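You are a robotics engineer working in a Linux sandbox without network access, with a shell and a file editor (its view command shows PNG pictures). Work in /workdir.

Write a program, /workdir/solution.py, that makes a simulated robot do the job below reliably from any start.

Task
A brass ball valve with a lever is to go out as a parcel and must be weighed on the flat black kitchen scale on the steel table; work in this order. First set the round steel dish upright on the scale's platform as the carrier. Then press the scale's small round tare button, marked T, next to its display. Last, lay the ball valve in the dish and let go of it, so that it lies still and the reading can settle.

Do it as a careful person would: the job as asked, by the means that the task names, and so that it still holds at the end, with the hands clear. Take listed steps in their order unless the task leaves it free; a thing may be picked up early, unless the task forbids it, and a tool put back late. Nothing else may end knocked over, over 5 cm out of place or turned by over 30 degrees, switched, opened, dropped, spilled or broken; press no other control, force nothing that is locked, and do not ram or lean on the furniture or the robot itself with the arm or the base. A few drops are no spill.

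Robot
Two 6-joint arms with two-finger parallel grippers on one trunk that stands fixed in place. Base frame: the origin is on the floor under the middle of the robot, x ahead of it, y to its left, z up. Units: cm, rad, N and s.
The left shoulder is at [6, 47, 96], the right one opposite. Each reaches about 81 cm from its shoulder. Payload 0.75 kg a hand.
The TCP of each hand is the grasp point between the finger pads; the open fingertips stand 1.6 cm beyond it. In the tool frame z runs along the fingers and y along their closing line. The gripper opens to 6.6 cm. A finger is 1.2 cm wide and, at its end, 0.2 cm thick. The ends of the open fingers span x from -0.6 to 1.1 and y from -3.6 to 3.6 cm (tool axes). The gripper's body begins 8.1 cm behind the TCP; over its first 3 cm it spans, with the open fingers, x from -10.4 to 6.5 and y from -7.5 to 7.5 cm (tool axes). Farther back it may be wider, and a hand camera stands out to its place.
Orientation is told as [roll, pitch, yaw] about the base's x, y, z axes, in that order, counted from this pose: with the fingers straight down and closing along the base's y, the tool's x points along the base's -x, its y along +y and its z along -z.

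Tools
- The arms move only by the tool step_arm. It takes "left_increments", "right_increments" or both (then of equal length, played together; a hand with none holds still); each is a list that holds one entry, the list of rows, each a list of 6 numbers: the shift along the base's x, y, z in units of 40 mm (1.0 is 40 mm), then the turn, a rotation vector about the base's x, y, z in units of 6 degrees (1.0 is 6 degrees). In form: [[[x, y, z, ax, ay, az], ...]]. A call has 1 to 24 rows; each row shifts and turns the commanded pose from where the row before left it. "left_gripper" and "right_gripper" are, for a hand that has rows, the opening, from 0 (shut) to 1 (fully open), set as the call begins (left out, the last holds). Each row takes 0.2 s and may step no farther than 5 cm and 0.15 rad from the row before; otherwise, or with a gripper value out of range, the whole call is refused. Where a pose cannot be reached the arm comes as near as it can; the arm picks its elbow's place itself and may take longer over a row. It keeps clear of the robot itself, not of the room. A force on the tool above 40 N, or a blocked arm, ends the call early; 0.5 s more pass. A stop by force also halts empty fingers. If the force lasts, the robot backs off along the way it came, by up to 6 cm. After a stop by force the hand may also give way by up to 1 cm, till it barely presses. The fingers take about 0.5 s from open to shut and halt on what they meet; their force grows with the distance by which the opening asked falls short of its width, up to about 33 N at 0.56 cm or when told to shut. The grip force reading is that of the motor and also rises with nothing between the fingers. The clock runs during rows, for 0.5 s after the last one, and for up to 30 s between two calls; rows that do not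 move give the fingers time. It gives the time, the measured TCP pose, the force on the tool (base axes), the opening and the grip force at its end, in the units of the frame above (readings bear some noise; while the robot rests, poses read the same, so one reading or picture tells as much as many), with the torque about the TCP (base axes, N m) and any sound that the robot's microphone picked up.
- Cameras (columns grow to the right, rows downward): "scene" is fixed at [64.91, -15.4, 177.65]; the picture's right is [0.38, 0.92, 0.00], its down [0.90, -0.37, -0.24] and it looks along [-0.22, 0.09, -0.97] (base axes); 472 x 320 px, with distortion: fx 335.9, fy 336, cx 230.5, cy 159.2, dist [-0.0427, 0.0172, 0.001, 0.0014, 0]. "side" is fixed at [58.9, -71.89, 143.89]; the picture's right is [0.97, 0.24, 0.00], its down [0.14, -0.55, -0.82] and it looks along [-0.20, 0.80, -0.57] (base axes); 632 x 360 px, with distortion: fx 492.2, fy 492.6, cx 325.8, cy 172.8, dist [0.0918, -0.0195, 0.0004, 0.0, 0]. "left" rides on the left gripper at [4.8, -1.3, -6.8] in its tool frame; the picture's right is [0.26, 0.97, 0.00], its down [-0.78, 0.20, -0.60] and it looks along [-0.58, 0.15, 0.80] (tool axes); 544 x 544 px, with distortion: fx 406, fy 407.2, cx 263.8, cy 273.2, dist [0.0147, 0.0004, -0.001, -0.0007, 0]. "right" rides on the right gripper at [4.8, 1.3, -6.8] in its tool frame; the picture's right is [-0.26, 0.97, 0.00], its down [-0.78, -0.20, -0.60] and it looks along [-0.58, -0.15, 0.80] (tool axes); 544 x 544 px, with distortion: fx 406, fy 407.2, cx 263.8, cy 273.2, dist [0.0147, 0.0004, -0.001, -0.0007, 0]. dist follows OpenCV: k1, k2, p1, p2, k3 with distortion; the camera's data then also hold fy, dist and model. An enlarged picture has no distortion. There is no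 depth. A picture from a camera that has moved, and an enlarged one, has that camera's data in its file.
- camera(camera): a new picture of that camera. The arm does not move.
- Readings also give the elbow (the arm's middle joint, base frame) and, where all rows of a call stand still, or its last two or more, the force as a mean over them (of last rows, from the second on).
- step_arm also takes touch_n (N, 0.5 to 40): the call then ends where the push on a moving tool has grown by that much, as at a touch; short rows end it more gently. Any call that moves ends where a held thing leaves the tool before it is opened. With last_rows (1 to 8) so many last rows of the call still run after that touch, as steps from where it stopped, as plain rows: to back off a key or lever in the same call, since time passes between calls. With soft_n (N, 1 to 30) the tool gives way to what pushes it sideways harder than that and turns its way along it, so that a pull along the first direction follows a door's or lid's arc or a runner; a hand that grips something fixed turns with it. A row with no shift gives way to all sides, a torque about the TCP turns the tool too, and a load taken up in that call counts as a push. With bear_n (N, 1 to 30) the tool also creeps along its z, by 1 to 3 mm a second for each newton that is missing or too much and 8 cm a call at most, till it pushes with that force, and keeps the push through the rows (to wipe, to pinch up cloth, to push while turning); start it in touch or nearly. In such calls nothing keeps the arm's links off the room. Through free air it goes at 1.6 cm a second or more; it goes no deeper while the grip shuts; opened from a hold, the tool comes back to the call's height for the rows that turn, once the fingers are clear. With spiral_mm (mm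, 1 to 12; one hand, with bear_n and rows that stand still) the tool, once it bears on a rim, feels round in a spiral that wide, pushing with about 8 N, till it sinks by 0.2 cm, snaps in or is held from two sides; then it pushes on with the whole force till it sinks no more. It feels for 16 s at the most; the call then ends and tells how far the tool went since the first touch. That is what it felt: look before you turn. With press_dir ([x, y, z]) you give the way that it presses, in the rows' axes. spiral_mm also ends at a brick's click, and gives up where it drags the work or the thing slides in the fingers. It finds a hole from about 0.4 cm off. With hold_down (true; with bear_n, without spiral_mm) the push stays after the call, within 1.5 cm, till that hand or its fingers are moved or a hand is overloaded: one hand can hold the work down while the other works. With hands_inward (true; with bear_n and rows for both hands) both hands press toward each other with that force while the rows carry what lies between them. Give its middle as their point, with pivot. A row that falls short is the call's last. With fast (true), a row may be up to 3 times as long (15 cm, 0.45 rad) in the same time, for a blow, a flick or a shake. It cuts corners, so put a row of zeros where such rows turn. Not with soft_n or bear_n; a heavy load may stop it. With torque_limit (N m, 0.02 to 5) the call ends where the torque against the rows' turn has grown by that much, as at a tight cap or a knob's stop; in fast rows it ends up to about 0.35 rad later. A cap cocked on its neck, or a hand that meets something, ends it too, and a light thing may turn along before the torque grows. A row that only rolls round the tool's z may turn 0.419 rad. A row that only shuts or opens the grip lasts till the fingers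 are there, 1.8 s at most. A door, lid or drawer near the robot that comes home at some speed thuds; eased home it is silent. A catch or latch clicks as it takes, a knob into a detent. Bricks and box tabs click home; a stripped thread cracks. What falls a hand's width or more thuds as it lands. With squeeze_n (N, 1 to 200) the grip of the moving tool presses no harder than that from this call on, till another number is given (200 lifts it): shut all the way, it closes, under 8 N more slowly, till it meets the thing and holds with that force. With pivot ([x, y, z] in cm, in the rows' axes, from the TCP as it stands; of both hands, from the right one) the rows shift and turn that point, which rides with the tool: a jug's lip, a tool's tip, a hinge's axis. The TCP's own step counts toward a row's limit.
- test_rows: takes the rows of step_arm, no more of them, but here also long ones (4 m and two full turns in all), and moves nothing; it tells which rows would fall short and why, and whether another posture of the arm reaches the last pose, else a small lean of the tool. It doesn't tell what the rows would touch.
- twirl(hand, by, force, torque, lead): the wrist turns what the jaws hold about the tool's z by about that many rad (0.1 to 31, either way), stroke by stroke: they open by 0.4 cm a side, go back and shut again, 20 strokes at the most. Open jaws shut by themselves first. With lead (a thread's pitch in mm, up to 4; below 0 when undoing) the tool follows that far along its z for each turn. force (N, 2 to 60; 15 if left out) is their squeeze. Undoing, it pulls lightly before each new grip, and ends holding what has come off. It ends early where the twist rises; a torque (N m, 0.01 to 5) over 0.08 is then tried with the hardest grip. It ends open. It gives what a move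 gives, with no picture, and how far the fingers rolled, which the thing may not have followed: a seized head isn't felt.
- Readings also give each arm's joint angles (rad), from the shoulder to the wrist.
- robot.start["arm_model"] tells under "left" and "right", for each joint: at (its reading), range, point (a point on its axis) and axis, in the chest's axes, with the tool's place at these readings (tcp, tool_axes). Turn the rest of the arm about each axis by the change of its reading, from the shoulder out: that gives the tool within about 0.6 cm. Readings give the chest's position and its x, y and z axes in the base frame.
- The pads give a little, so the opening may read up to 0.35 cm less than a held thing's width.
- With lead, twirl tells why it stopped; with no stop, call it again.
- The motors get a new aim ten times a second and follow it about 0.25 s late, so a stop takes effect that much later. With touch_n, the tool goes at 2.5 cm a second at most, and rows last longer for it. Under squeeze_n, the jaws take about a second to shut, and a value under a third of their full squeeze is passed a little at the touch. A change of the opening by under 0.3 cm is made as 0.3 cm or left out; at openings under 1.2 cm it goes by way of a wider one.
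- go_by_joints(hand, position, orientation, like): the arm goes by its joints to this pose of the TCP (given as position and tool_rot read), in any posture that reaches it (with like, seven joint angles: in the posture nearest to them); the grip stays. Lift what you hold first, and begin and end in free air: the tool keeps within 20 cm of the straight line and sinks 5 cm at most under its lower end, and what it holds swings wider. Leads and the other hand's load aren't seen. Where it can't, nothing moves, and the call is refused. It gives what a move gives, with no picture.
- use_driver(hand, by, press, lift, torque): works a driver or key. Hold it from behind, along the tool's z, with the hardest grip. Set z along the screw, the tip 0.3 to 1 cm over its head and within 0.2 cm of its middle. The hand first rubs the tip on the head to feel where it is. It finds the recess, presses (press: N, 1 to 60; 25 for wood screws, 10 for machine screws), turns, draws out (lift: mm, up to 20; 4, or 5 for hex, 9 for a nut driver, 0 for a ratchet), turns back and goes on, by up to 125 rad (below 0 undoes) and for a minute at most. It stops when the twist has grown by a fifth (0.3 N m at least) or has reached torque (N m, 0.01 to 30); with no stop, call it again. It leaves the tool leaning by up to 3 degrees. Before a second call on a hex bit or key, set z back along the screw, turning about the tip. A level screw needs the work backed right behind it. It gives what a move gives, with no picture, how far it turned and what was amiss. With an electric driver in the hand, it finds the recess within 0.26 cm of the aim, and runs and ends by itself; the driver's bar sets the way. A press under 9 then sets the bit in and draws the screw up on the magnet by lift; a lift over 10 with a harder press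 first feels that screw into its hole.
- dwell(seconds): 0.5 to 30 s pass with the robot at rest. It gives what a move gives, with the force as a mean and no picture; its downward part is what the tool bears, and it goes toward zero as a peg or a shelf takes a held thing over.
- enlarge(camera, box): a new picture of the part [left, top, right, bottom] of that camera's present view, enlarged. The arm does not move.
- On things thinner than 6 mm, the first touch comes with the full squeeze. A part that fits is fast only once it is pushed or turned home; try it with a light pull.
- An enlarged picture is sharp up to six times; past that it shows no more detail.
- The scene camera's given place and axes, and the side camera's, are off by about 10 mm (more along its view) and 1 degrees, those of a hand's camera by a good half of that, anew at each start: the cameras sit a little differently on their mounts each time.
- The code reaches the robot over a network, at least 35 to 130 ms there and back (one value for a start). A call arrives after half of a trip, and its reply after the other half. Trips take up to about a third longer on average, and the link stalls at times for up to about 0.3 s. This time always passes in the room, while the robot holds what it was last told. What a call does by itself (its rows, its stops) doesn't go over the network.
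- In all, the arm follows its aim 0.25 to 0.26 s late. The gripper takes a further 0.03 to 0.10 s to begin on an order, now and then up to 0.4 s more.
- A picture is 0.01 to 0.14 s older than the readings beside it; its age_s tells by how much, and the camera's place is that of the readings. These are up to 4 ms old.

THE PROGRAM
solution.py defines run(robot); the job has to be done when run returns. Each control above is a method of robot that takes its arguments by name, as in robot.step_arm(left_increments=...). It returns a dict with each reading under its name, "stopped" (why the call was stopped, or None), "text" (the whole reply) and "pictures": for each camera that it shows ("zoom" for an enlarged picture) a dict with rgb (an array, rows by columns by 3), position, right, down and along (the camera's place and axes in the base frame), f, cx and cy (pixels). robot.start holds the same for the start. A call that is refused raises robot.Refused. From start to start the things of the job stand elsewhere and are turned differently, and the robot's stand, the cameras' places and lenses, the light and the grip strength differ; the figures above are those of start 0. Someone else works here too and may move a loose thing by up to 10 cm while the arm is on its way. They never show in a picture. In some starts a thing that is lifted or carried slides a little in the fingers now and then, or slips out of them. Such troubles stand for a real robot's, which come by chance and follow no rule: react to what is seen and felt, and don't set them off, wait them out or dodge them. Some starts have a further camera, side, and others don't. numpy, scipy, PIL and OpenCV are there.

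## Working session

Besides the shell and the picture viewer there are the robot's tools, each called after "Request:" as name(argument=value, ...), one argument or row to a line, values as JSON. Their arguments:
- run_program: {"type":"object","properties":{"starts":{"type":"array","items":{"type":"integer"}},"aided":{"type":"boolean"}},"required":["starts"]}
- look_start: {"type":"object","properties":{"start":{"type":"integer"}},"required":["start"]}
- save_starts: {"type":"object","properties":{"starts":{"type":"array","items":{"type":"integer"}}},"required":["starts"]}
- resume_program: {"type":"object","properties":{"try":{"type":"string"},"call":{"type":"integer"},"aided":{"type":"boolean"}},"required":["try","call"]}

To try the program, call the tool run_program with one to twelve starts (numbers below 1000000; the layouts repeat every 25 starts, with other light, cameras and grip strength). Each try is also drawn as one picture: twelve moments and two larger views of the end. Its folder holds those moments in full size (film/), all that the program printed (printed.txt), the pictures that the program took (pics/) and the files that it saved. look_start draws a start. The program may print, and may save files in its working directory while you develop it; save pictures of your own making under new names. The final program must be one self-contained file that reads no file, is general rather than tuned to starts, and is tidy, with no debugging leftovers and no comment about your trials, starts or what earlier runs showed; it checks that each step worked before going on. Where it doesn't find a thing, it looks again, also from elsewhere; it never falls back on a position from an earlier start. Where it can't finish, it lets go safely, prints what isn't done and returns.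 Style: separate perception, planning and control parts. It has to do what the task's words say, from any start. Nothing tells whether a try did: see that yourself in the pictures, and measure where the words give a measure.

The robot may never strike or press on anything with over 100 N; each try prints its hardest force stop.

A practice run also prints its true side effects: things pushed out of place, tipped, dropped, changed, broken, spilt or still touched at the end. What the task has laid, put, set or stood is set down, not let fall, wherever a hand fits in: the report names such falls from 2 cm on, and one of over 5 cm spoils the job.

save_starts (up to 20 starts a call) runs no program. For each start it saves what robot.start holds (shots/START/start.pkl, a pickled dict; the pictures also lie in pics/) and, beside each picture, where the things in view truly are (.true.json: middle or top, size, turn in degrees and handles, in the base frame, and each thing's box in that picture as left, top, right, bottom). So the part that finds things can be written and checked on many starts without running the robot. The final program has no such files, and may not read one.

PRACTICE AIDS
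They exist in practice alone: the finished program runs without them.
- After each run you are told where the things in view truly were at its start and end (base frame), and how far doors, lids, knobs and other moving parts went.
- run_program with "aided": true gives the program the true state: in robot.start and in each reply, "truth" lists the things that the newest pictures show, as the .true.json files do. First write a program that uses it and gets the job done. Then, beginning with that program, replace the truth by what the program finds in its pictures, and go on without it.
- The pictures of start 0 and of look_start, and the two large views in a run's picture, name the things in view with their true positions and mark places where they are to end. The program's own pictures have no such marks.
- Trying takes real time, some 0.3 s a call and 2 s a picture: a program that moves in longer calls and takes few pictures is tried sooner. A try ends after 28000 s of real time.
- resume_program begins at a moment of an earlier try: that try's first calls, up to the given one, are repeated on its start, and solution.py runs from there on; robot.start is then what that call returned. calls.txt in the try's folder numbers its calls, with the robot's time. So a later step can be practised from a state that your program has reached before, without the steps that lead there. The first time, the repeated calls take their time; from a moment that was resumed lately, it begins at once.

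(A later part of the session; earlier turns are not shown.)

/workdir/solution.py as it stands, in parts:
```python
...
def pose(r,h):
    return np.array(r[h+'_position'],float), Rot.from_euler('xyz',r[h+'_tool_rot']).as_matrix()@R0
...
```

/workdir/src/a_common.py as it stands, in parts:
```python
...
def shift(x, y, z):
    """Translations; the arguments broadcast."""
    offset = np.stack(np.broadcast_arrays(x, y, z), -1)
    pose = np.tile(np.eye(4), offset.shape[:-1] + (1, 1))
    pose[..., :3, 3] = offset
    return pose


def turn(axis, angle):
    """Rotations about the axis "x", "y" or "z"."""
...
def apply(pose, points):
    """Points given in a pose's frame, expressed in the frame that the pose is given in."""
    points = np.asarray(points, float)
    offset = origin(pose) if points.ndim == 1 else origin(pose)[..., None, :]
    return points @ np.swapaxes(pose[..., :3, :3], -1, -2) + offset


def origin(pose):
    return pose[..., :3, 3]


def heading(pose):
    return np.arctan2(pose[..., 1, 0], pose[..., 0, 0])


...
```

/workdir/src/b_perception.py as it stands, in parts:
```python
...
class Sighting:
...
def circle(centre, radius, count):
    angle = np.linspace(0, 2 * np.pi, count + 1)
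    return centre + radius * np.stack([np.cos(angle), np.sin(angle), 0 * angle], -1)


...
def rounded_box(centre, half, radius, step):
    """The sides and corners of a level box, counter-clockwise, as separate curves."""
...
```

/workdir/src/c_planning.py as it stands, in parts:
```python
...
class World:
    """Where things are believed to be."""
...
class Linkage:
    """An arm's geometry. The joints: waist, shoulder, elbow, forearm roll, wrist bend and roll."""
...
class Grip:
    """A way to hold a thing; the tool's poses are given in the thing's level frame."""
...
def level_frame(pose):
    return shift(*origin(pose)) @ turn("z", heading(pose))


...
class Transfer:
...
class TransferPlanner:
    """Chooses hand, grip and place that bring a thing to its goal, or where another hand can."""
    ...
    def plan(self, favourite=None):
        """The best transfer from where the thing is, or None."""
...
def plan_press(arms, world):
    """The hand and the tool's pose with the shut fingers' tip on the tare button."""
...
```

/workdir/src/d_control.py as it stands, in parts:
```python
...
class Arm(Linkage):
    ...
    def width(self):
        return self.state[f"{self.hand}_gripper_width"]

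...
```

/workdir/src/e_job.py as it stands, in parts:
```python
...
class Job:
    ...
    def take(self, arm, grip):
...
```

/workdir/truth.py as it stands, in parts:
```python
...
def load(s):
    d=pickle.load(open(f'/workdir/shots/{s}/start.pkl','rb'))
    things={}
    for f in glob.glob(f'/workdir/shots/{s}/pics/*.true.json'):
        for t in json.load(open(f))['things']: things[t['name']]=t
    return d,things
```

```bash
cd /workdir && cat src/d_control.py src/e_job.py
```

```text
# ======================================================================================== Control

class Arm(Linkage):
    """Moves one hand. Each joint is aimed past its goal by the slack that its friction takes up."""
    SLACK = np.array([0.004, 0.020, 0.012, 0.006, 0.010, 0.006])

    def __init__(self, robot, hand):
        side = 1 if hand == "left" else -1
        super().__init__(np.add(robot.start["chest position"], (6.0, 47.0 * side, 0.0)))
        self.robot, self.hand = robot, hand
        self.home = shift(29.0, 33.0 * side, 110.0) @ leaning(0.0, 0.0)
        self.state = robot.start
        self.opening = FULL_OPENING
        self.rebase()

    def rebase(self):
        """Take the commanded pose to lie where the tool is, as it does after a stop."""
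        self.aim = self.measured()
        self.way = np.zeros(6)
        self.offset, self.tilt = np.zeros(3), np.eye(4)

    def measured(self):
        pose = shift(*self.state[f"{self.hand}_position"])
        pose[:3, :3] = Rotation.from_euler("xyz", self.state[f"{self.hand}_tool_rot"]).as_matrix()
        return pose @ turn("y", np.pi)

    def pose(self):
        return twisted(self.measured(), self.skew)

    def width(self):
        return self.state[f"{self.hand}_gripper_width"]

    def send(self, aims, **options):
        """Command the tool through these poses, a row for each."""
        rows = []
        for aim in aims:
            step, twist = origin(aim) - origin(self.aim), rotation_between(self.aim, aim)
            count = 1 + int(max(np.linalg.norm(step) / 4.5, np.linalg.norm(twist) / 0.14))
            rows += [(np.r_[step / 4.0, twist / (6 * DEG)] / count).tolist()] * count
            self.aim = aim
        for first in range(0, len(rows), 24):
            self.state = self.robot.step_arm(**{f"{self.hand}_increments": [rows[first:first + 24]]}, **options)
            if self.state["stopped"]:
                self.rebase()
                raise Setback(f"the {self.hand} arm was stopped: {self.state['stopped']}")

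    def aims_for(self, tools, since):
        """The commands that make the tool pass these poses, coming from the pose since."""
        last, aims = self.joints(self.as_read(since)), []
        for joints in self.joints(self.as_read(tools)):
            moving = abs(joints - last) > 0.0015
            self.way = np.where(moving, np.sign(joints - last), self.way)
            last = np.where(moving, joints, last)
            aims.append(shift(*self.offset) @ self.reading(joints + self.SLACK * self.way) @ self.tilt)
        return aims

    def move(self, knots, pace=2.5, tolerance=np.inf):
        """Go through the poses at pace cm a row, and on till the tool is within tolerance."""
        goal = knots[-1]
        for _ in range(4):
            ends = np.stack([self.pose(), *knots])
            legs = np.maximum(np.linalg.norm(np.diff(origin(ends), axis=0), axis=1) / pace, np.linalg.norm(
                rotation_between(ends[:-1], ends[1:]), axis=1) / min(0.1, 0.06 * pace)) + 1e-6
            marks = np.r_[0, np.cumsum(legs)]
            even = np.linspace(0, 1, int(1.25 * marks[-1]) + 2)[1:]
            along = marks[-1] * (even - 0.4 * np.sin(2 * np.pi * even) / (2 * np.pi))
            leg = np.searchsorted(marks, along).clip(1, len(legs)) - 1
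            aims = self.aims_for(blend(ends[leg], ends[leg + 1], (along - marks[leg]) / legs[leg]), ends[0])
            self.send(aims + aims[-1:])
            miss = origin(goal) - origin(self.pose())
            if np.linalg.norm(miss) > 3.5:
                self.rebase()
                raise Setback(f"the {self.hand} hand did not get to its goal")
            self.offset += miss
            self.tilt = self.tilt @ inverse(shift(*miss) @ self.pose()) @ goal
            if np.linalg.norm(miss) < tolerance:
                return
            knots = [goal]

    def feel_down(self, depth, press):
        """Sink by up to depth cm till the tool stays press cm behind; tells whether it did."""
        start = last = self.pose()
        for sunk in np.arange(0.4, depth + press + 0.4, 0.4):
            goal = shift(0, 0, -sunk) @ start
            self.send(self.aims_for(blend(last, goal, (0.5, 1.0)), last))
            last = goal
            if self.pose()[2, 3] - goal[2, 3] > press:
                return True
        return False

    def ease(self):
        """Stop pressing, without moving."""
        self.way = np.zeros(6)
        self.send([shift(*self.offset) @ self.measured() @ self.tilt])

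    def set_opening(self, opening):
        if opening != self.opening:
            self.opening = opening
            self.send([self.aim] * 4, **{f"{self.hand}_gripper": opening / FULL_OPENING})


# ======================================================================================== The job

class Eyes:
    """Takes pictures and keeps what has been learnt of the cameras' true places."""

    def __init__(self, robot):
        self.robot = robot
        self.fixed = {name: np.eye(4) for name in ("scene", "side") if name in robot.start["pictures"]}
        self.latest = {}
        self.mounts = {}

    def from_room(self, camera):
        view = View(self.robot.camera(camera=camera)["pictures"][camera])
        self.latest[camera] = view
        view.pose = self.fixed[camera] @ view.pose
        view.pivot = origin(view.pose)
        return view

    def close_up(self, camera, point, radius):
        """An enlarged view of a fixed camera round a point, or None if it doesn't show it."""
        whole = self.latest[camera]
        if not whole.shows(point):
            return None
        size = np.array(whole.size)
        half = size * min(radius * whole.pixels_per_cm(point) / size[1], 0.5)
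        centre = whole.pixels(point).clip(half, size - half)
        box = [int(value) for value in (*(centre - half), *(centre + half))]
        view = View(self.robot.enlarge(camera=camera, box=box)["pictures"]["zoom"])
        view.pose = self.fixed[camera] @ view.pose
        view.pivot = origin(view.pose)
        return view

    def register(self, camera, scale):
        """Correct a fixed camera's place, so that it sees the scale where a hand has seen it."""
        view = self.latest[camera]
        fit = find_scale(view, scale, spreads(camera=0.7 * DEG, level=1.4, height=1.2))
        if fit:
            pose = shift(*(origin(scale) - origin(fit.pose))) @ twisted(view.pose, fit.camera_turn)
            self.fixed[camera] = pose @ inverse(view.pose) @ self.fixed[camera]
            view.pose, view.pivot = pose, origin(pose)

    def from_hand(self, arm):
        view = View(self.robot.camera(camera=arm.hand)["pictures"][arm.hand])
        if arm.hand not in self.mounts:
            fit = finger_outline(arm.width()).fit(view, arm.measured(), spreads(0.4 * DEG, 0.6, 0.6), 6000, 0.3)
            if fit.score < 0.7:
                raise Setback(f"the {arm.hand} camera doesn't show its fingers clearly")
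            self.mounts[arm.hand] = inverse(fit.pose) @ twisted(view.pose, fit.camera_turn)
        view.pose, view.pivot = arm.pose() @ self.mounts[arm.hand], origin(arm.pose())
        for finger in finger_corners(arm.width(), (0.0, 5.5)):
            view.cover(apply(arm.pose(), finger.reshape(-1, 3)))
        return view


class Job:
    def __init__(self, robot):
        self.robot = robot
        self.arms = {hand: Arm(robot, hand) for hand in HANDS}
        self.eyes = Eyes(robot)
        self.world = World()
        self.calibrated = False
        self.tared = False

    # ---- Moving about

    def travel(self, arm, goal, load=None, tolerance=np.inf):
        world = self.world.without(load.name) if load else self.world
        opening = arm.width() if load else arm.opening
        arm.move(plan_route(arm, world, arm.pose(), goal, opening, load), 1.6 if load else 3.0, tolerance)

    def go_home(self):
        for arm in self.arms.values():
            if np.linalg.norm(origin(arm.pose()) - origin(arm.home)) > 3:
                self.travel(arm, arm.home)
            arm.set_opening(FULL_OPENING)

    def look(self, arm, target, reach, like=None):
        self.travel(arm, plan_viewpoint(arm, self.world, self.eyes.mounts[arm.hand], target, reach, like))
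        arm.set_opening(FULL_OPENING)
        return self.eyes.from_hand(arm)

    # ---- Finding things

    def sight(self, name, view, loose, anywhere=False):
        """Look for a thing in a view, near its last place first; loose is the camera's spread."""
        world, last = self.world, getattr(self.world, name)
        spread = spreads(camera=loose, height=0.5)
        if name == "scale":
            if world.dish is not None:
                view = hidden_by_dish(view, world.dish)
            fit = None if last is None else find_scale(view, last, spread + spreads(level=1.2, yaw=1 * DEG))
            if not fit and anywhere:
                fit = find_scale(view, shift(55, 0, world.table + SCALE_HEIGHT),
                                 spreads(loose, 19.0, 0.8, 90 * DEG))
            return fit
        guess = shift(52, 0, 0) if last is None else last.copy()
        for _ in range(2):
            guess[2, 3] = world.resting_height(name, guess)
            if name == "valve":
                fit = find_valve(view, guess[2, 3], spread)
            else:
                fit = None if last is None else find_dish(view, guess, spread + spreads(level=1.2))
                if not fit and anywhere:
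                    fit = find_dish(view, guess, spread + spreads(level=21.0))
            if not fit or abs(world.resting_height(name, fit.pose) - guess[2, 3]) < 0.5:
                break
            guess = last = fit.pose.copy()
        return fit

    def survey(self):
        """With the hands at home, find all three things, by the fixed cameras if they can."""
        self.go_home()
        missing = ["scale", "dish", "valve"]
        for camera in self.eyes.fixed:
            view = self.eyes.from_room(camera)
            for name in list(missing):
                fit = self.sight(name, view, 0.0, anywhere=True)
                if fit:
                    missing.remove(name)
                    self.note(name, fit.pose, steady=1.2)
            if not missing:
                return
        for name in missing:
            self.search(name)

    def search(self, name):
        """Sweep the table with the hands' cameras for a thing."""
        last = getattr(self.world, name)
        places = [] if last is None else [origin(last)]
        places += [(x, y, self.world.table) for x in (46, 64) for y in (-12, 14, -30, 32)]
        for place in places:
            arm = self.arms["left" if place[1] > 0 else "right"]
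            if arm.hand not in self.eyes.mounts:
                self.eyes.from_hand(arm)
            view = self.look(arm, np.array(place, float), 36.0)
            fit = self.sight(name, view, (1.5 if self.calibrated else 3.5) * DEG, anywhere=True)
            self.go_home()
            if fit:
                return self.note(name, fit.pose)
        raise Setback(f"the {name} is nowhere to be seen")

    def note(self, name, pose, steady=0.0):
        """Keep a thing's new pose, unless it differs from the last by less than steady cm."""
        last, probes = getattr(self.world, name), np.array([(4.0, 0, 0), (-4.0, 0, 0), (0, 0, 2.0)])
        if last is None or np.linalg.norm((apply(pose, probes) - apply(last, probes))[:, :2], axis=1).max() >= steady:
            setattr(self.world, name, pose)

    def calibrate(self):
        """Learn from the scale how each hand's camera and the fixed ones truly stand."""
        world, poses = self.world, {}
        for arm in self.arms.values():
            self.eyes.from_hand(arm)
        self.note_bottle(self.eyes.latest.values())
        for hand, arm in self.arms.items():
            for reach in (34.0, 44.0):
                view = hidden_by_dish(self.look(arm, origin(world.scale), reach), world.dish)
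                fit = find_scale(view, world.scale, spreads(4 * DEG, 1.6, 0.9, 0.6 * DEG))
                if fit:
                    break
            else:
                raise Setback(f"the {hand} camera doesn't find the scale")
            arm.skew = rotation_between(arm.measured(), twisted(arm.pose(), fit.camera_turn))
            poses[hand] = fit.pose
            self.go_home()
        world.scale = poses[max(poses, key=lambda hand: -distance(poses[hand], self.arms[hand].home))]
        world.table = world.scale[2, 3] - SCALE_HEIGHT
        for camera in self.eyes.latest:
            self.eyes.register(camera, world.scale)
        world.dish = world.valve = None
        self.calibrated = True
        self.survey()
        self.note_bottle([*self.eyes.latest.values(), *map(self.eyes.from_hand, self.arms.values())])
        corners = np.concatenate([
            apply(world.scale, np.concatenate(rounded_box(np.zeros(3), SCALE_HALF, 2.0, 4.0))),
            apply(world.dish, circle((0, 0, 0), DISH_RIM, 24)),
            apply(level_frame(world.valve), circle((0, 0, 0), VALVE_HALF, 12))])
        world.proven_top = cv2.convexHull(corners[:, :2].astype(np.float32))[:, 0]

    def note_bottle(self, views):
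        fits = list(filter(None, (find_bottle(view, self.world.table) for view in views)))
        if fits:
            self.world.bottle = max(fits, key=lambda fit: fit.score).pose

    def inspect(self, arm, name, like):
        """Measure a thing closely with the camera of the hand that is to take it."""
        for reach in {"dish": (27.0, 38.0), "valve": (21.0, 34.0)}[name]:
            view = self.look(arm, origin(getattr(self.world, name)), reach, like)
            fit = self.sight(name, view, 1.5 * DEG, anywhere=True)
            if fit:
                return self.note(name, fit.pose)
        raise Setback(f"the {name} is no longer where it was seen")

    # ---- The steps

    def plan_transfer(self, name, favourite=None):
        transfer = TransferPlanner(self.arms, self.world, name).plan(favourite)
        if not transfer:
            raise Setback(f"no hand can take the {name} where it is")
        return transfer

    def transfer(self, name):
        """Bring the dish or the valve to its goal, or to where the other hand can take over."""
        transfer = self.plan_transfer(name)
        arm = self.arms[transfer.hand]
        self.inspect(arm, name, level_frame(getattr(self.world, name)) @ transfer.grip.take)
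        transfer = self.plan_transfer(name, transfer.hand)
        if transfer.hand == arm.hand:
            self.take(arm, transfer.grip)
            self.put(arm, transfer.grip)

    def take(self, arm, grip):
        name = grip.name
        seen = getattr(self.world, name)
        self.travel(arm, backed_off(level_frame(seen) @ grip.take))
        fit = self.sight(name, self.eyes.from_hand(arm), 1.5 * DEG)
        if not fit or distance(fit.pose, seen) > 1.5:
            raise Setback(f"the {name} has been moved")
        self.note(name, fit.pose)
        tool = level_frame(fit.pose) @ grip.take
        arm.set_opening(grip.opening)
        arm.move([backed_off(tool), blend(tool, backed_off(tool), 0.25)], 1.2)
        arm.move([tool], 0.6, tolerance=0.2)
        arm.set_opening(0.0)
        self.check_hold(arm, grip)

    def check_hold(self, arm, grip):
        if not grip.width[0] < arm.width() < grip.width[1]:
            raise Setback(f"the fingers don't hold the {grip.name}")

    def put(self, arm, grip):
        name = grip.name
        frame = level_frame(getattr(self.world, name))
        transfer = TransferPlanner(self.arms, self.world, name).set_down(arm.hand, grip)
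        arm.move([shift(0, 0, carrying_lift(name, False)) @ frame @ grip.hold], 0.7)
        self.check_hold(arm, grip)
        tool = transfer.place @ grip.hold
        self.travel(arm, shift(0, 0, carrying_lift(name, transfer.final)) @ tool, grip, tolerance=0.5)
        self.check_hold(arm, grip)
        arm.move([shift(0, 0, 1.2) @ tool], 0.7, tolerance=0.3)
        arm.feel_down(2.4, 0.6)
        arm.ease()
        arm.set_opening(grip.opening)
        setattr(self.world, name, transfer.place @ inverse(frame) @ getattr(self.world, name))
        arm.move([backed_off(arm.pose())], 1.0)

    def tare(self):
        hand, tool = plan_press(self.arms, self.world)
        arm = self.arms[hand]
        view = self.look(arm, apply(self.world.scale, np.add(DISPLAY, BUTTON) / 2), 20.0, tool)
        fit = self.sight("scale", view, 1.5 * DEG)
        if not fit:
            raise Setback("the scale is no longer where it was seen")
        self.note("scale", fit.pose)
        tool = plan_press({hand: arm}, self.world)[1]
        arm.set_opening(0.0)
        self.travel(arm, shift(0, 0, 3.5) @ tool)
        arm.move([shift(0, 0, 1.0) @ tool], 0.7, tolerance=0.15)
        arm.feel_down(2.0, 0.8)
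        arm.move([shift(0, 0, 4.0) @ tool], 1.0)
        self.go_home()
        self.tared = bool(self.display_is_zero())

    def display_is_zero(self):
        """Read the display, by a fixed camera if one can, else by a hand's."""
        middle = apply(self.world.scale, DISPLAY)
        for camera in self.eyes.latest:
            view = self.eyes.close_up(camera, middle, 9.0)
            fit = view and self.sight("scale", view, 0.0)
            answer = fit and read_display(view, fit.pose)
            if answer is not None:
                return answer
        view = self.look(self.arms[plan_press(self.arms, self.world)[0]], middle, 20.0)
        fit = self.sight("scale", view, 1.5 * DEG)
        if fit:
            view.pose = twisted(view.pose, fit.camera_turn, view.pivot)
        return fit and read_display(view, fit.pose)

    def undone(self):
        """The steps that are still to do, in their order."""
        world = self.world
        if world.scale is None or world.dish is None or not world.dish_is_placed():
            self.tared = False
            return ["dish", "tare", "valve"]
        if not self.tared:
            return ["tare", "valve"]
        return [] if world.valve_is_in_dish() else ["valve"]

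    def run(self):
        for _ in range(24):
            try:
                self.survey()
                if not self.calibrated:
                    self.calibrate()
                steps = self.undone()
                if not steps:
                    print("Done: the dish is on the scale, the scale is tared and the valve lies in the dish.")
                    return
                if steps[0] == "tare":
                    self.tare()
                else:
                    self.transfer(steps[0])
            except Setback as setback:
                print("Setback:", setback)
                self.recover()

    def recover(self):
        for arm in self.arms.values():
            if arm.pose()[2, 3] < self.world.table + 9:
                arm.set_opening(FULL_OPENING)
                arm.move([backed_off(arm.pose())], 1.0)


def hidden_by_dish(view, dish):
    """A copy of the view in which what the dish hides is left out."""
    view = copy.copy(view)
    view.clear = view.clear.copy()
    view.cover(apply(dish, thing_balls("dish")[0] * (1.08, 1.08, 1.05)))
    return view


def run(robot):
    Job(robot).run()
```

```bash
cd /workdir && cat dev/lib.py truth.py mont.py; cat solution.py | head -150
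```

```text
import sys,pickle,time,glob,os
sys.path.insert(0,'/workdir')
from mont import mont
from truth import load
for _f in sorted(glob.glob('/workdir/src/*.py')): exec(compile(open(_f).read(),_f,'exec'))
np.set_printoptions(precision=2,suppress=True,linewidth=200)
def rpose(r,h):
    T=shift(*r[h+'_position']); T[:3,:3]=Rotation.from_euler('xyz',r[h+'_tool_rot']).as_matrix(); return T@turn('y',np.pi)
def draw(view,outline,s,im=None,col=(0,255,0),z=1):
    if im is None: im=cv2.resize((view.rgb[...,::-1]*(0.6+0.4*view.clear[...,None])).astype(np.uint8),None,fx=z,fy=z,interpolation=cv2.INTER_CUBIC)
    u,_=outline.project(view,view.relative(s.pose,np.r_[s.camera_turn,np.zeros(5)]))
    for p in u: cv2.circle(im,tuple((((p+.5)*z-.5)*16).clip(-1e5,1e5).astype(int).tolist()),12,col,-1,cv2.LINE_AA,4)
    return im
def log(r): return pickle.load(open(glob.glob(f'/workdir/runs/{r}*/log.pkl')[0],'rb'))
def truth(x,n): 
    for t in x.get('truth',[]): 
        if t['name']==n: return t
_cal={}
def logview(r,i,st,L=None):
    L=L or log(r); d,T=load(st); x=L[i][1]; k,p=list(x['pictures'].items())[0]; v=View(p)
    if k in HANDS:
        if (st,k) not in _cal:
            w=View(d['pictures'][k]); P=rpose(d,k)
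            f=finger_outline(d[k+'_gripper_width']).fit(w,P,spreads(.4*DEG,.6,.6),samples=6000,tolerance=.3)
            _cal[st,k]=inverse(f.pose)@twisted(w.pose,f.camera_turn)
        P=rpose(x['state'],k); v.pivot=origin(P); v.pose=P@_cal[st,k]
        for f in finger_corners(x['state'][k+'_gripper_width'],(0,5.5)): v.cover(apply(P,f.reshape(-1,3)))
    for t in x.get('truth',[]): T[t['name']]=t
    return v,T
def drawvalve(v,f,im=None,z=1,crop=True):
    if im is None: im=cv2.resize((v.rgb[...,::-1]*(0.6+0.4*v.clear[...,None])).astype(np.uint8),None,fx=z,fy=z,interpolation=cv2.INTER_CUBIC)
    M=v.relative(f.pose,np.r_[f.camera_turn,np.zeros(5)])
    for P,t in VALVE_PARTS:
        h=cv2.convexHull((((v.pinhole(apply(M,P))+.5)*z-.5)*16).clip(-1e5,1e5).astype(np.int32)); cv2.polylines(im,[h],True,(0,255,0) if t else (255,128,0),1,cv2.LINE_AA,4)
    if crop:
        u=(v.pinhole(origin(M))*z).astype(int); r=int(7*z*v.focal[0]/M[2,3]); 
        c=im[max(0,u[1]-r):max(0,u[1]+r),max(0,u[0]-r):max(0,u[0]+r)]
        if c.size: im=c
    return im
def rollof(T): return np.arctan2(T[2,1],T[2,2])
import json,pickle,glob,numpy as np
def load(s):
    d=pickle.load(open(f'/workdir/shots/{s}/start.pkl','rb'))
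    things={}
    for f in glob.glob(f'/workdir/shots/{s}/pics/*.true.json'):
        for t in json.load(open(f))['things']: things[t['name']]=t
    return d,things
import sys,cv2,numpy as np
def mont(ims,cols,w,h,labels=None):
    rows=(len(ims)+cols-1)//cols
    M=np.zeros((rows*h,cols*w,3),np.uint8)
    for i,im in enumerate(ims):
        s=min(w/im.shape[1],h/im.shape[0])
        r=cv2.resize(im,(int(im.shape[1]*s),int(im.shape[0]*s)),interpolation=cv2.INTER_AREA if s<1 else cv2.INTER_CUBIC)
        if labels: cv2.putText(r,str(labels[i]),(4,18),0,0.6,(0,255,0),2)
        M[(i//cols)*h:(i//cols)*h+r.shape[0],(i%cols)*w:(i%cols)*w+r.shape[1]]=r
    return M
if __name__=='__main__':
    for k,(a,b) in enumerate([(0,12),(12,25)]):
        ims=[cv2.imread(f'shots/{s}/pics/000_scene.png') for s in range(a,b)]
        cv2.imwrite(f'v/scene{k}.png',mont(ims,4,472,340,list(range(a,b))))
import numpy as np, pickle, time
from scipy.spatial.transform import Rotation as Rot
R0=np.diag([-1.,1.,-1.])
def pose(r,h):
    return np.array(r[h+'_position'],float), Rot.from_euler('xyz',r[h+'_tool_rot']).as_matrix()@R0
class X:
    def __init__(s,robot):
        s.r=robot; s.last=robot.start; s.log=[]
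    def rec(s,tag,r):
        s.log.append((tag,r)); 
        if 'left_position' in r: s.last=r
        return r
    def go(s,h,p,R,step=3.0,astep=0.12,grip=None,hold=0,tag='go',**kw):
        p0,Ra=pose(s.last,h)
        d=np.array(p)-p0; w=Rot.from_matrix(R@Ra.T).as_rotvec()
        n=int(max(1,np.ceil(np.linalg.norm(d)/step),np.ceil(np.linalg.norm(w)/astep)))
        rows=[list(map(float,np.r_[d/n/4,w/n/np.radians(6)]))]*n+[[0.]*6]*hold
        for i in range(0,len(rows),24):
            a={h+'_increments':[rows[i:i+24]]}
            if grip is not None: a[h+'_gripper']=grip
            t=time.time()
            r=s.rec(tag,s.r.step_arm(**a,**kw))
            q,Q=pose(r,h)
            print(tag,h,'t',r['clock'],'real %.1f'%(time.time()-t),'err',np.round(q-p,2),np.round(np.degrees(Rot.from_matrix(Q@R.T).as_rotvec()),1),'F',r[h+'_contact_force'],'w',r[h+'_gripper_width'],r[h+'_gripper_force'],r['stopped'],list(r.get('pictures',{})))
        return r
    def shot(s,c,tag='shot',box=None):
        t=time.time()
        r=s.r.camera(camera=c) if box is None else s.r.enlarge(camera=c,box=box)
        s.log.append((tag,dict(r,state={k:v for k,v in s.last.items() if k!='pictures'})))
        print('shot',c,tag,'real %.1f'%(time.time()-t),r.get('clock'),{k:v['rgb'].shape for k,v in r['pictures'].items()})
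        return r
    def save(s): pickle.dump(s.log,open('log.pkl','wb'))
def ori(az,tilt,roll=0):
    "tool leaning by tilt (deg) toward azimuth az, rolled about own z"
    return (Rot.from_euler('z',az,degrees=True)*Rot.from_euler('y',-tilt,degrees=True)*Rot.from_euler('z',roll,degrees=True)).as_matrix()@R0
class Y(X):
    def __init__(s,robot):
        super().__init__(robot); s.cmd={h:pose(robot.start,h) for h in('left','right')}
    def to(s,h,p,R,tag='to',step=3.0,astep=.12,grip=None,hold=0,quiet=False,**kw):
        p0,Ra=s.cmd[h]; d=np.array(p)-p0; w=Rot.from_matrix(R@Ra.T).as_rotvec()
        n=int(max(1,np.ceil(np.linalg.norm(d)/step),np.ceil(np.linalg.norm(w)/astep)))
        rows=[list(map(float,np.r_[d/n/4,w/n/np.radians(6)]))]*n+[[0.]*6]*hold
        s.cmd[h]=(np.array(p,float),R)
        for i in range(0,len(rows),24):
            a={h+'_increments':[rows[i:i+24]]}
            if grip is not None: a[h+'_gripper']=grip
            r=s.r.step_arm(**a,**kw); r=s.rec(tag,dict(r,cmd=s.cmd[h],hand=h,hold=hold,n=n))
        q,Q=pose(r,h)
        if not quiet: print(tag,h,r['clock'],'at',q,'err',np.round(q-p,2),np.round(np.degrees(Rot.from_matrix(Q@R.T).as_rotvec()),1),'F',r[h+'_contact_force'],'w',r[h+'_gripper_width'],r['stopped'],
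            [(t['name'][-5:],t.get('centre'),t.get('yaw'),t.get('tilt'),t.get('now')) for t in r.get('truth',[]) if 'valve' in t['name']])
        return r
    def zoom(s,name,P,half):
        c=s.r.start['pictures'][name]
        q=np.array(P)-c['position']; z=q@c['along']; u=c['cx']+c['f']*(q@c['right'])/z; v=c['cy']+c['f']*(q@c['down'])/z
        h=half*c['f']/z; H,W=c['rgb'].shape[:2]
        b=[int(max(0,u-h*W/H)),int(max(0,v-h)),int(min(W,u+h*W/H)),int(min(H,v+h))]
        return s.shot(name,'z'+name,b)
def run(robot):
    x=Y(robot); rng=np.random.default_rng(0)
    try:
        x.to('left',[28,35,110],ori(0,0))
        for h,p,o in [('left',[42,10,96],(-45,10)),('left',[58,10,95],(-35,35)),('left',[28,35,110],None),('right',[38,-25,96],(35,13,90)),('right',[55,-15,98],(30,20)),('right',[68,-15,97],(27,52))]:
            if o is None: x.to(h,p,ori(0,0)); continue
            R=ori(*o); x.to(h,p,R,hold=3,quiet=True,tag='id')
            for i in range(12):
                a=[.6,1.2,.3][i%3]
                x.to(h,np.array(p)+rng.uniform(-a,a,3)*[1,1,2],Rot.from_rotvec(rng.uniform(-a,a,3)*.04).as_matrix()@R,hold=[0,2][i%2],quiet=True,tag='id')
                if i%4==0: x.to(h,*x.cmd[h],hold=2,quiet=True,tag='rest')
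    finally: x.save()
```

```bash
cd /workdir && cat > build.py <<'EOF'
import glob,sys
src=''.join(open(f).read() for f in sorted(glob.glob('/workdir/src/*.py')))
if 'final' not in sys.argv: src+=open('/workdir/dev/tail.py').read()
open('/workdir/solution.py','w').write(src)
compile(src,'solution.py','exec')
print('built',len(src.splitlines()),'lines', 'final' if 'final' in sys.argv else 'dev')
EOF
cat > dev/tail.py <<'EOF'


# ---- development tail
import pickle, time, traceback, functools
np.set_printoptions(precision=2, suppress=True, linewidth=200)
_LOG = []
_TRUTH = {}
class _Spy:
    def __init__(s, robot):
        s.r = robot; s.start = robot.start; s.Refused = robot.Refused; s.state = robot.start; s.n = 0
        for t in robot.start.get('truth', []): _TRUTH[t['name']] = t
    def __getattr__(s, name):
        f = getattr(s.r, name)
        def call(**k):
            r = f(**k); s.n += 1
            if 'left_position' in r: s.state = r
            for t in r.get('truth', []): _TRUTH[t['name']] = t
            job = _JOB[0] if _JOB else None
            _LOG.append((name, dict(r, args=k, n=s.n, state={a: b for a, b in s.state.items() if a not in ('pictures', 'truth')},
                skew=job and {h: a.skew.copy() for h, a in job.arms.items()}, mounts=job and dict(job.eyes.mounts), fixed=job and dict(job.eyes.fixed), world=job and dict(vars(job.world)))))
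            if 'out of reach' in r.get('text', ''): print('   !! out of reach at call', s.n)
            if r.get('stopped'): print('   !! stopped at call', s.n, r['stopped'])
            if r.get('sound') or 'microphone' in r.get('text', '') or 'heard' in r.get('text', ''): print('   !! sound', s.n, r['text'][-200:])
            return r
        return call
_JOB = []
def _ps(T):
    return 'None' if T is None else '%s yaw %.0f tilt %.0f' % (origin(T), heading(T) / DEG, np.arccos(np.clip(abs(T[2, 2]), 0, 1)) / DEG)
_NAMES = {'valve': 'ball valve', 'dish': 'steel parts dish', 'scale': 'kitchen scale', 'bottle': 'washing-up liquid'}
def _ts(name):
    t = _TRUTH.get(_NAMES.get(name))
    return '' if not t else '| true %s yaw %s tilt %s' % (t.get('centre'), t.get('yaw'), t.get('tilt'))
def _fmt(a):
    if isinstance(a, Arm): return a.hand
    if isinstance(a, Grip): return 'Grip(%s at %s z %s open %.1f)' % (a.name, origin(a.take), a.take[:3, 2], a.opening)
    if isinstance(a, Transfer): return 'Transfer(%s %s to %s final %s cost %.1f)' % (a.hand, _fmt(a.grip), _ps(a.place), a.final, a.cost)
    if isinstance(a, Sighting): return 'Sighting(%s cam %s score %.2f)' % (_ps(a.pose), a.camera_turn / DEG, a.score)
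    if isinstance(a, np.ndarray) and a.shape == (4, 4): return _ps(a)
    if isinstance(a, (list, tuple)): return '[' + ', '.join(map(_fmt, a)) + ']'
    if isinstance(a, View): return 'view'
    if isinstance(a, float): return '%.2f' % a
    return str(a)[:90]
def _trace(cls, name, before=False, extra=None):
    f = getattr(cls, name, None)
    if f is None: return
    @functools.wraps(f)
    def g(self, *a, **k):
        spy = _JOB[0].robot
        if before: print('[%d %.0fs] > %s(%s)' % (spy.n, spy.state['clock'], name, ', '.join(map(_fmt, a))))
        t = time.process_time(); r = f(self, *a, **k)
        if not before: print('[%d %.0fs]   %s(%s) -> %s (%.1fs) %s' % (spy.n, spy.state['clock'], name, ', '.join(map(_fmt, a)), _fmt(r), time.process_time() - t, extra(self, a, r) if extra else ''))
        return r
    setattr(cls, name, g)
for _n in ('survey', 'calibrate', 'transfer', 'take', 'put', 'tare', 'search', 'recover', 'inspect', 'spin', 'check_result'): _trace(Job, _n, True)
_trace(Job, 'sight', extra=lambda s, a, r: _ts(a[0]))
_trace(Job, 'note_bottle', extra=lambda s, a, r: _ps(s.world.bottle) + _ts('bottle') + ' skew ' + str({h: x.skew / DEG for h, x in s.arms.items()}))
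for _n in ('plan_transfer', 'display_is_zero'): _trace(Job, _n)
_trace(TransferPlanner, 'set_down') if False else None
_trace(Arm, 'move', extra=lambda s, a, r: '%s err %s F %s w %.2f' % (s.hand, origin(s.pose()) - origin(a[0][-1]), s.state[s.hand + '_contact_force'], s.width()))
_trace(Arm, 'feel_down', extra=lambda s, a, r: '%s F %s w %.2f' % (_ps(s.pose()), s.state[s.hand + '_contact_force'], s.width()))
_trace(Arm, 'set_opening', extra=lambda s, a, r: '%s w %.2f' % (s.hand, s.width()))
def run(robot):
    spy = _Spy(robot)
    try:
        job = Job(spy); _JOB.append(job); job.run()
    except Exception:
        traceback.print_exc(file=__import__('sys').stdout)
    finally:
        print('calls', spy.n, 'clock', spy.state['clock'])
        pickle.dump(_LOG, open('log.pkl', 'wb'))
EOF
python build.py
cat > dev/t_plan.py <<'EOF'
exec(open('/workdir/dev/lib.py').read())
def true_world(T):
    w=World()
    s=T['kitchen scale']['centre']; w.scale=shift(s[0],s[1],86.8)
    d=T['steel parts dish']['centre']; w.dish=shift(d[0],d[1],85)
    v=T['ball valve']; w.valve=shift(v['centre'][0],v['centre'][1],86.75)@turn('z',v['yaw']*DEG)
    w.bottle=shift(s[0]+20,s[1]-44,85)@turn('z',np.pi/2)
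    corners = np.concatenate([
            apply(w.scale, np.concatenate(rounded_box(np.zeros(3), SCALE_HALF, 2.0, 4.0))),
            apply(w.dish, circle((0, 0, 0), DISH_RIM, 24)),
            apply(level_frame(w.valve), circle((0, 0, 0), VALVE_HALF, 12))])
    w.proven_top = cv2.convexHull(corners[:, :2].astype(np.float32))[:, 0]
    return w
def arms(): return {'left':Linkage((6,47,96)),'right':Linkage((6,-47,96))}
def ps(T): return '%s yaw %.0f'%(origin(T),heading(T)/DEG)
def tf(t): return 'None' if t is None else '%s at %s lean %.0f open %.1f -> %s final %s cost %.1f'%(t.hand,origin(t.grip.take),np.arccos(-t.grip.take[2,2])/DEG,t.grip.opening,ps(t.place),t.final,t.cost)
if __name__=='__main__':
  d,T=load(0); print(T)
  for s in range(25):
    d,T=load(s); w=true_world(T); A=arms()
    print('==',s,'scale',ps(w.scale),'dish',ps(w.dish),'valve',ps(w.valve))
    for name in('dish','valve'):
        for k in range(3):
            t0=time.time(); t=TransferPlanner(A,w,name).plan(); print('  ',name,tf(t),'%.1fs'%(time.time()-t0))
            if t is None: break
            setattr(w,name,t.place)
            if t.final: break
        if name=='dish':
            w.dish=shift(*apply(w.scale,PAN)); h,tool=plan_press(A,w); print('   press',h,np.arccos(-tool[2,2])/DEG)
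EOF
timeout 560 python dev/t_plan.py
```

```text
built 1451 lines dev
{'steel parts dish': {'name': 'steel parts dish', 'centre': [39.5, -23.2, 87.1], 'size': [15.0, 14.6, 4.2], 'yaw': -26.0, 'tilt': 0, 'foot_top_z': [85.0, 89.2]}, 'kitchen scale pan': {'name': 'kitchen scale pan', 'top': [53.8, 11.2, 86.8], 'size': [14.6, 14.0], 'yaw': -90.0}, 'kitchen scale tare button': {'name': 'kitchen scale tare button', 'centre': [43.4, 5.7, 86.9], 'handles': [[43.4, 5.7, 87.1]], 'moves': 'slides', 'axis': [0.0, 0.0, -1.0], 'now': -0.0, 'shut_open': [0.0, 0.2], 'box': [175, 247, 196, 265]}, 'ball valve': {'name': 'ball valve', 'centre': [70.8, -18.0, 87.2], 'size': [8.5, 3.4, 4.4], 'yaw': -175.0, 'tilt': 0, 'foot_top_z': [85.0, 89.4]}, 'kitchen scale': {'name': 'kitchen scale', 'centre': [52.0, 11.2, 85.9], 'size': [17.0, 22.0, 1.8], 'yaw': -90.0, 'tilt': 0, 'foot_top_z': [85.0, 86.8], 'box': [134, 226, 338, 408]}, 'stirring rod': {'name': 'stirring rod', 'centre': [50.0, -36.5, 85.3], 'size': [25.0, 0.7, 0.7], 'yaw': 4.0, 'tilt': 0, 'foot_top_z': [85.0, 85.7]}, 'safety goggles': {'name': 'safety goggles', 'centre': [44.0, -48.0, 88.7], 'size': [16.4, 15.9, 7.6], 'yaw': -70.0, 'tilt': 1, 'foot_top_z': [84.9, 92.6]}}
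== 0 scale [52.  11.2 86.8] yaw 0 dish [ 39.5 -23.2  85. ] yaw 0 valve [ 70.8  -18.    86.75] yaw -175
   dish right at [ 3.67 -5.85  3.  ] lean 15 open 4.2 -> [ 42.1 -10.6  85. ] yaw 0 final False cost 6.5 1.0s
   dish left at [-3.23  6.1   3.  ] lean 15 open 4.2 -> [53.8 11.2 86.8] yaw 0 final True cost 0.8 0.8s
   press left 4.999999999999992
   valve right at [ 0.29 -0.    0.58] lean 49 open 6.6 -> [42.1  -5.6  86.75] yaw -60 final False cost 9.9 2.8s
   valve left at [0.02 0.   0.65] lean 21 open 6.6 -> [53.8  11.2  88.85] yaw -60 final True cost 2.0 3.5s
== 1 scale [52.  13.4 86.8] yaw 0 dish [ 40.8 -11.1  85. ] yaw 0 valve [ 65.5  -14.4   86.75] yaw 15
   dish left at [-3.23  6.1   3.  ] lean 15 open 4.2 -> [53.8 13.4 86.8] yaw 0 final True cost 0.8 0.8s
   press left 0.0
   valve right at [-0.14  0.    0.63] lean 35 open 6.6 -> [40.9  -1.01 86.75] yaw -15 final False cost 8.1 2.4s
   valve left at [0.1  0.   0.64] lean 14 open 6.6 -> [53.8  13.4  88.85] yaw -20 final True cost 1.2 2.5s
== 2 scale [52.  23.4 86.8] yaw 0 dish [38.7 -8.  85. ] yaw 0 valve [61.6   7.3  86.75] yaw -44
   dish left at [-1.54  6.73  3.  ] lean 15 open 4.2 -> [53.8 23.4 86.8] yaw 0 final True cost 0.9 1.1s
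   press left 0.0
   valve left at [-0.14  0.    0.63] lean 35 open 5.0 -> [53.8  23.4  88.85] yaw -50 final True cost 5.6 2.6s
== 3 scale [57.   8.  86.8] yaw 0 dish [ 41.3 -21.8  85. ] yaw 0 valve [ 75.   -17.4   86.75] yaw 46
   dish right at [ 3.67 -5.85  3.  ] lean 15 open 4.2 -> [46.4 -9.2 85. ] yaw -15 final False cost 8.2 1.0s
   dish left at [-5.06  4.7   3.  ] lean 15 open 4.2 -> [58.8  8.  86.8] yaw -10 final True cost 1.8 0.8s
   press left 19.999999999999993
   valve right at [-3.24  0.    0.58] lean 49 open 6.6 -> [43.9  -6.7  86.75] yaw 120 final False cost 14.4 1.4s
   valve left at [ 0.06 -0.    0.65] lean 28 open 5.0 -> [58.8   8.   88.85] yaw 140 final True cost 2.8 3.5s
== 4 scale [52.  11.2 86.8] yaw 0 dish [ 41.6 -22.7  85. ] yaw 0 valve [ 58.4  -30.    86.75] yaw -1
   dish right at [ 3.67 -5.85  3.  ] lean 15 open 4.2 -> [44.2  -9.25 85.  ] yaw 0 final False cost 6.6 0.9s
   dish left at [-3.23  6.1   3.  ] lean 15 open 4.2 -> [53.8 11.2 86.8] yaw 0 final True cost 0.8 0.6s
   press left 4.999999999999992
   valve right at [0.1  0.   0.64] lean 14 open 6.6 -> [41.7  -4.25 86.75] yaw -30 final False cost 8.6 4.1s
   valve left at [0.02 0.   0.65] lean 21 open 6.6 -> [53.8  11.2  88.85] yaw -30 final True cost 1.9 2.7s
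== 5 scale [48.  13.  86.8] yaw 0 dish [ 38.1 -20.4  85. ] yaw 0 valve [61.4  -9.7  86.75] yaw -156
   dish right at [ 5.06 -4.7   3.  ] lean 15 open 4.2 -> [ 40.7 -10.3  85. ] yaw 0 final False cost 6.4 1.0s
   dish left at [-3.23  6.1   3.  ] lean 15 open 4.2 -> [49.8 13.  86.8] yaw 0 final True cost 0.7 0.8s
   press left 0.0
   valve right at [ 0.14 -0.    0.63] lean 35 open 6.6 -> [38.2  -2.8  86.75] yaw 165 final False cost 7.7 2.9s
   valve left at [-0.1   0.    0.64] lean 14 open 6.6 -> [49.8  13.   88.85] yaw 160 final True cost 1.2 2.7s
== 6 scale [52.  15.6 86.8] yaw 0 dish [48.3 -4.9 85. ] yaw 0 valve [ 66.3  -13.3   86.75] yaw -120
   dish left at [-4.7   5.06  3.  ] lean 15 open 4.2 -> [53.8 15.6 86.8] yaw 0 final True cost 0.7 0.5s
   press left 0.0
   valve right at [ 0.29 -0.    0.58] lean 49 open 6.6 -> [45.9  -2.55 86.75] yaw -60 final False cost 9.4 1.3s
   valve left at [0.02 0.   0.65] lean 21 open 6.6 -> [53.8  15.6  88.85] yaw -60 final True cost 2.0 1.3s
== 7 scale [52.   8.9 86.8] yaw 0 dish [ 43.7 -15.1  85. ] yaw 0 valve [67.8  -7.7  86.75] yaw 125
   dish right at [ 3.67 -5.85  3.  ] lean 15 open 4.2 -> [ 43.8 -10.   85. ] yaw 0 final False cost 6.4 0.6s
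   dish left at [-3.23  6.1   3.  ] lean 15 open 4.2 -> [53.8  8.9 86.8] yaw 0 final True cost 0.9 0.6s
   press left 10.000000000000012
   valve None 0.2s
== 8 scale [48.3  8.  86.8] yaw 0 dish [ 37.5 -25.8  85. ] yaw 0 valve [ 65.7  -12.1   86.75] yaw 27
   dish right at [ 0.25 -6.9   3.  ] lean 15 open 4.2 -> [50.1  8.  86.8] yaw -40 final True cost 2.8 0.2s
   press left 4.999999999999992
   valve right at [-0.22  0.    0.61] lean 42 open 5.0 -> [50.1   8.   88.85] yaw 50 final True cost 5.3 2.7s
== 9 scale [52.   8.  86.8] yaw 0 dish [ 49.  -17.3  85. ] yaw 0 valve [ 71.2  -18.6   86.75] yaw -136
   dish None 0.4s
   press left 10.000000000000012
   valve right at [ 0.29 -0.    0.58] lean 49 open 5.0 -> [53.8   8.   88.85] yaw -130 final True cost 7.8 1.7s
== 10 scale [57.  21.7 86.8] yaw 0 dish [44.1  0.9 85. ] yaw 0 valve [ 53.2  -12.4   86.75] yaw 29
   dish left at [-1.54  6.73  3.  ] lean 15 open 4.2 -> [58.8 21.7 86.8] yaw 0 final True cost 0.7 0.7s
   press left 0.0
   valve right at [0.02 0.   0.65] lean 21 open 6.6 -> [41.7   0.85 86.75] yaw 0 final False cost 7.5 1.8s
   valve left at [0.1  0.   0.64] lean 14 open 6.6 -> [58.8  21.7  88.85] yaw 0 final True cost 1.3 1.9s
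== 11 scale [63.   8.  86.8] yaw 0 dish [ 42.5 -14.9  85. ] yaw 0 valve [ 60.3  -15.5   86.75] yaw 102
   dish right at [ 3.67 -5.85  3.  ] lean 15 open 4.2 -> [45.1 -9.8 85. ] yaw -15 final False cost 8.8 0.9s
   dish left at [-5.06  4.7   3.  ] lean 15 open 4.2 -> [64.8  8.  86.8] yaw 10 final True cost 3.3 0.7s
   press left 30.000000000000004
   valve right at [-0.36  0.    0.54] lean 56 open 6.6 -> [47.6  -9.8  86.75] yaw 105 final False cost 26.2 1.3s
   valve left at [ 0.22 -0.    0.61] lean 42 open 5.0 -> [64.8   8.   88.85] yaw 140 final True cost 6.1 1.7s
== 12 scale [52.  11.8 86.8] yaw 0 dish [ 45.8 -11.5  85. ] yaw 0 valve [ 66.5  -14.1   86.75] yaw 12
   dish right at [ 2.03 -6.6   3.  ] lean 15 open 4.2 -> [45.9 -6.4 85. ] yaw 0 final False cost 6.3 0.5s
   dish left at [-4.7   5.06  3.  ] lean 15 open 4.2 -> [53.8 11.8 86.8] yaw 0 final True cost 0.6 0.5s
   press left 4.999999999999992
   valve right at [-0.22  0.    0.61] lean 42 open 6.6 -> [43.4  -3.9  86.75] yaw -30 final False cost 9.0 1.6s
   valve left at [0.02 0.   0.65] lean 21 open 6.6 -> [53.8  11.8  88.85] yaw -30 final True cost 2.0 1.8s
== 13 scale [58.1  8.  86.8] yaw 0 dish [ 48.1 -18.5  85. ] yaw 0 valve [ 75.3  -17.5   86.75] yaw 83
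   dish None 0.4s
   press left 19.999999999999993
   valve None 0.3s
== 14 scale [52.  19.  86.8] yaw 0 dish [40.3  1.  85. ] yaw 0 valve [ 55.5  -11.1   86.75] yaw -33
   dish left at [-1.54  6.73  3.  ] lean 15 open 4.2 -> [53.8 19.  86.8] yaw 0 final True cost 0.7 0.7s
   press left 0.0
   valve right at [-0.29  0.    0.58] lean 49 open 6.6 -> [37.9   2.16 86.75] yaw -15 final False cost 7.9 2.4s
   valve left at [0.18 0.   0.63] lean 7 open 6.6 -> [53.8  19.   88.85] yaw -20 final True cost 0.9 2.1s
== 15 scale [52.  16.  86.8] yaw 0 dish [ 40.9 -13.1  85. ] yaw 0 valve [ 74.1  -15.7   86.75] yaw 42
   dish left at [-3.23  6.1   3.  ] lean 15 open 4.2 -> [53.8 16.  86.8] yaw 0 final True cost 2.5 1.3s
   press left 0.0
   valve None 0.3s
== 16 scale [48.7 18.  86.8] yaw 0 dish [45.3 -5.5 85. ] yaw 0 valve [65.1  -7.5  86.75] yaw 53
   dish left at [-3.23  6.1   3.  ] lean 15 open 4.2 -> [50.5 18.  86.8] yaw 0 final True cost 0.7 1.0s
   press left 0.0
   valve right at [-0.29  0.    0.58] lean 49 open 6.6 -> [42.7   2.1  86.75] yaw 0 final False cost 8.2 2.1s
   valve left at [0.1  0.   0.64] lean 14 open 6.6 -> [50.5  18.   88.85] yaw 0 final True cost 1.1 2.0s
== 17 scale [52.  21.8 86.8] yaw 0 dish [37.7 -5.6 85. ] yaw 0 valve [ 56.1  -13.2   86.75] yaw -88
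   dish left at [0.25 6.9  3.  ] lean 15 open 4.2 -> [53.8 21.8 86.8] yaw 0 final True cost 0.8 1.8s
   press left 0.0
   valve right at [ 0.06 -0.    0.65] lean 28 open 6.6 -> [40.3   2.55 86.75] yaw -90 final False cost 7.3 4.3s
   valve left at [0.18 0.   0.63] lean 7 open 6.6 -> [53.8  21.8  88.85] yaw -90 final True cost 0.9 3.4s
== 18 scale [52.  28.6 86.8] yaw 0 dish [39.8 -4.8 85. ] yaw 0 valve [62.6  -5.3  86.75] yaw 162
   dish left at [0.25 6.9  3.  ] lean 15 open 4.2 -> [53.8 28.6 86.8] yaw 0 final True cost 0.9 1.8s
   press left 0.0
   valve left at [ 3.31 -0.    0.54] lean 56 open 6.6 -> [42.4   7.8  86.75] yaw -165 final False cost 18.4 3.7s
   valve left at [-0.25  0.    0.6 ] lean 0 open 6.6 -> [53.8  28.6  88.85] yaw -160 final True cost 0.8 3.8s
== 19 scale [52.  23.8 86.8] yaw 0 dish [40.7 -5.3 85. ] yaw 0 valve [62.3  -4.4  86.75] yaw 37
   dish left at [-1.54  6.73  3.  ] lean 15 open 4.2 -> [53.8 23.8 86.8] yaw 0 final True cost 0.8 1.7s
   press left 0.0
   valve right at [-0.22  0.    0.61] lean 42 open 6.6 -> [40.8   7.3  86.75] yaw 30 final False cost 7.6 3.3s
   valve left at [0.25 0.   0.6 ] lean 0 open 6.6 -> [53.8  23.8  88.85] yaw 30 final True cost 0.8 3.2s
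== 20 scale [52.  27.4 86.8] yaw 0 dish [49.2 -5.  85. ] yaw 0 valve [64.    8.9  86.75] yaw 2
   dish left at [-4.7   5.06  3.  ] lean 15 open 4.2 -> [53.8 27.4 86.8] yaw 0 final True cost 0.9 1.0s
   press left 0.0
   valve left at [-0.29  0.    0.58] lean 49 open 5.0 -> [53.8  27.4  88.85] yaw 20 final True cost 7.5 3.1s
== 21 scale [52.   7.4 86.8] yaw 0 dish [ 40.6 -18.4  85. ] yaw 0 valve [66.2  -8.5  86.75] yaw -12
   dish right at [ 3.67 -5.85  3.  ] lean 15 open 4.2 -> [ 43.2 -10.8  85. ] yaw 0 final False cost 6.9 0.9s
   dish left at [-3.23  6.1   3.  ] lean 15 open 4.2 -> [53.8  7.4 86.8] yaw 0 final True cost 1.1 0.7s
   press left 10.000000000000012
   valve None 0.3s
== 22 scale [59.8  8.  86.8] yaw 0 dish [ 39.7 -17.1  85. ] yaw 0 valve [ 68.3  -10.3   86.75] yaw 0
   dish right at [ 3.67 -5.85  3.  ] lean 15 open 4.2 -> [42.3 -9.5 85. ] yaw 0 final False cost 6.4 0.8s
   dish left at [-4.7   5.06  3.  ] lean 15 open 4.2 -> [61.6  8.  86.8] yaw 0 final True cost 0.8 0.8s
   press left 25.000000000000004
   valve right at [-3.24  0.    0.58] lean 49 open 6.6 -> [44.8  -7.   86.75] yaw -30 final False cost 15.3 1.7s
   valve left at [-0.14  0.    0.63] lean 35 open 5.0 -> [61.6   8.   88.85] yaw -30 final True cost 3.7 3.3s
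== 23 scale [57.4 18.  86.8] yaw 0 dish [ 44.4 -14.6  85. ] yaw 0 valve [65.4   3.3  86.75] yaw -120
   dish right at [ 0.25 -6.9   3.  ] lean 15 open 4.2 -> [47.  -4.5 85. ] yaw 0 final False cost 6.4 1.0s
   dish left at [-3.23  6.1   3.  ] lean 15 open 4.2 -> [59.2 18.  86.8] yaw 0 final True cost 0.7 1.0s
   press left 4.999999999999992
   valve right at [ 3.31 -0.    0.54] lean 56 open 6.6 -> [47.    0.5  86.75] yaw -75 final False cost 18.6 1.7s
   valve left at [0.02 0.   0.65] lean 21 open 6.6 -> [59.2  18.   88.85] yaw -60 final True cost 1.9 2.2s
== 24 scale [52.   2.5 86.8] yaw 0 dish [ 45.6 -23.8  85. ] yaw 0 valve [ 71.8  -30.9   86.75] yaw -52
   dish right at [-4.7  -5.06  3.  ] lean 15 open 4.2 -> [53.8  2.5 86.8] yaw 0 final True cost 0.9 0.3s
   press right 10.000000000000012
   valve None 0.4s
```

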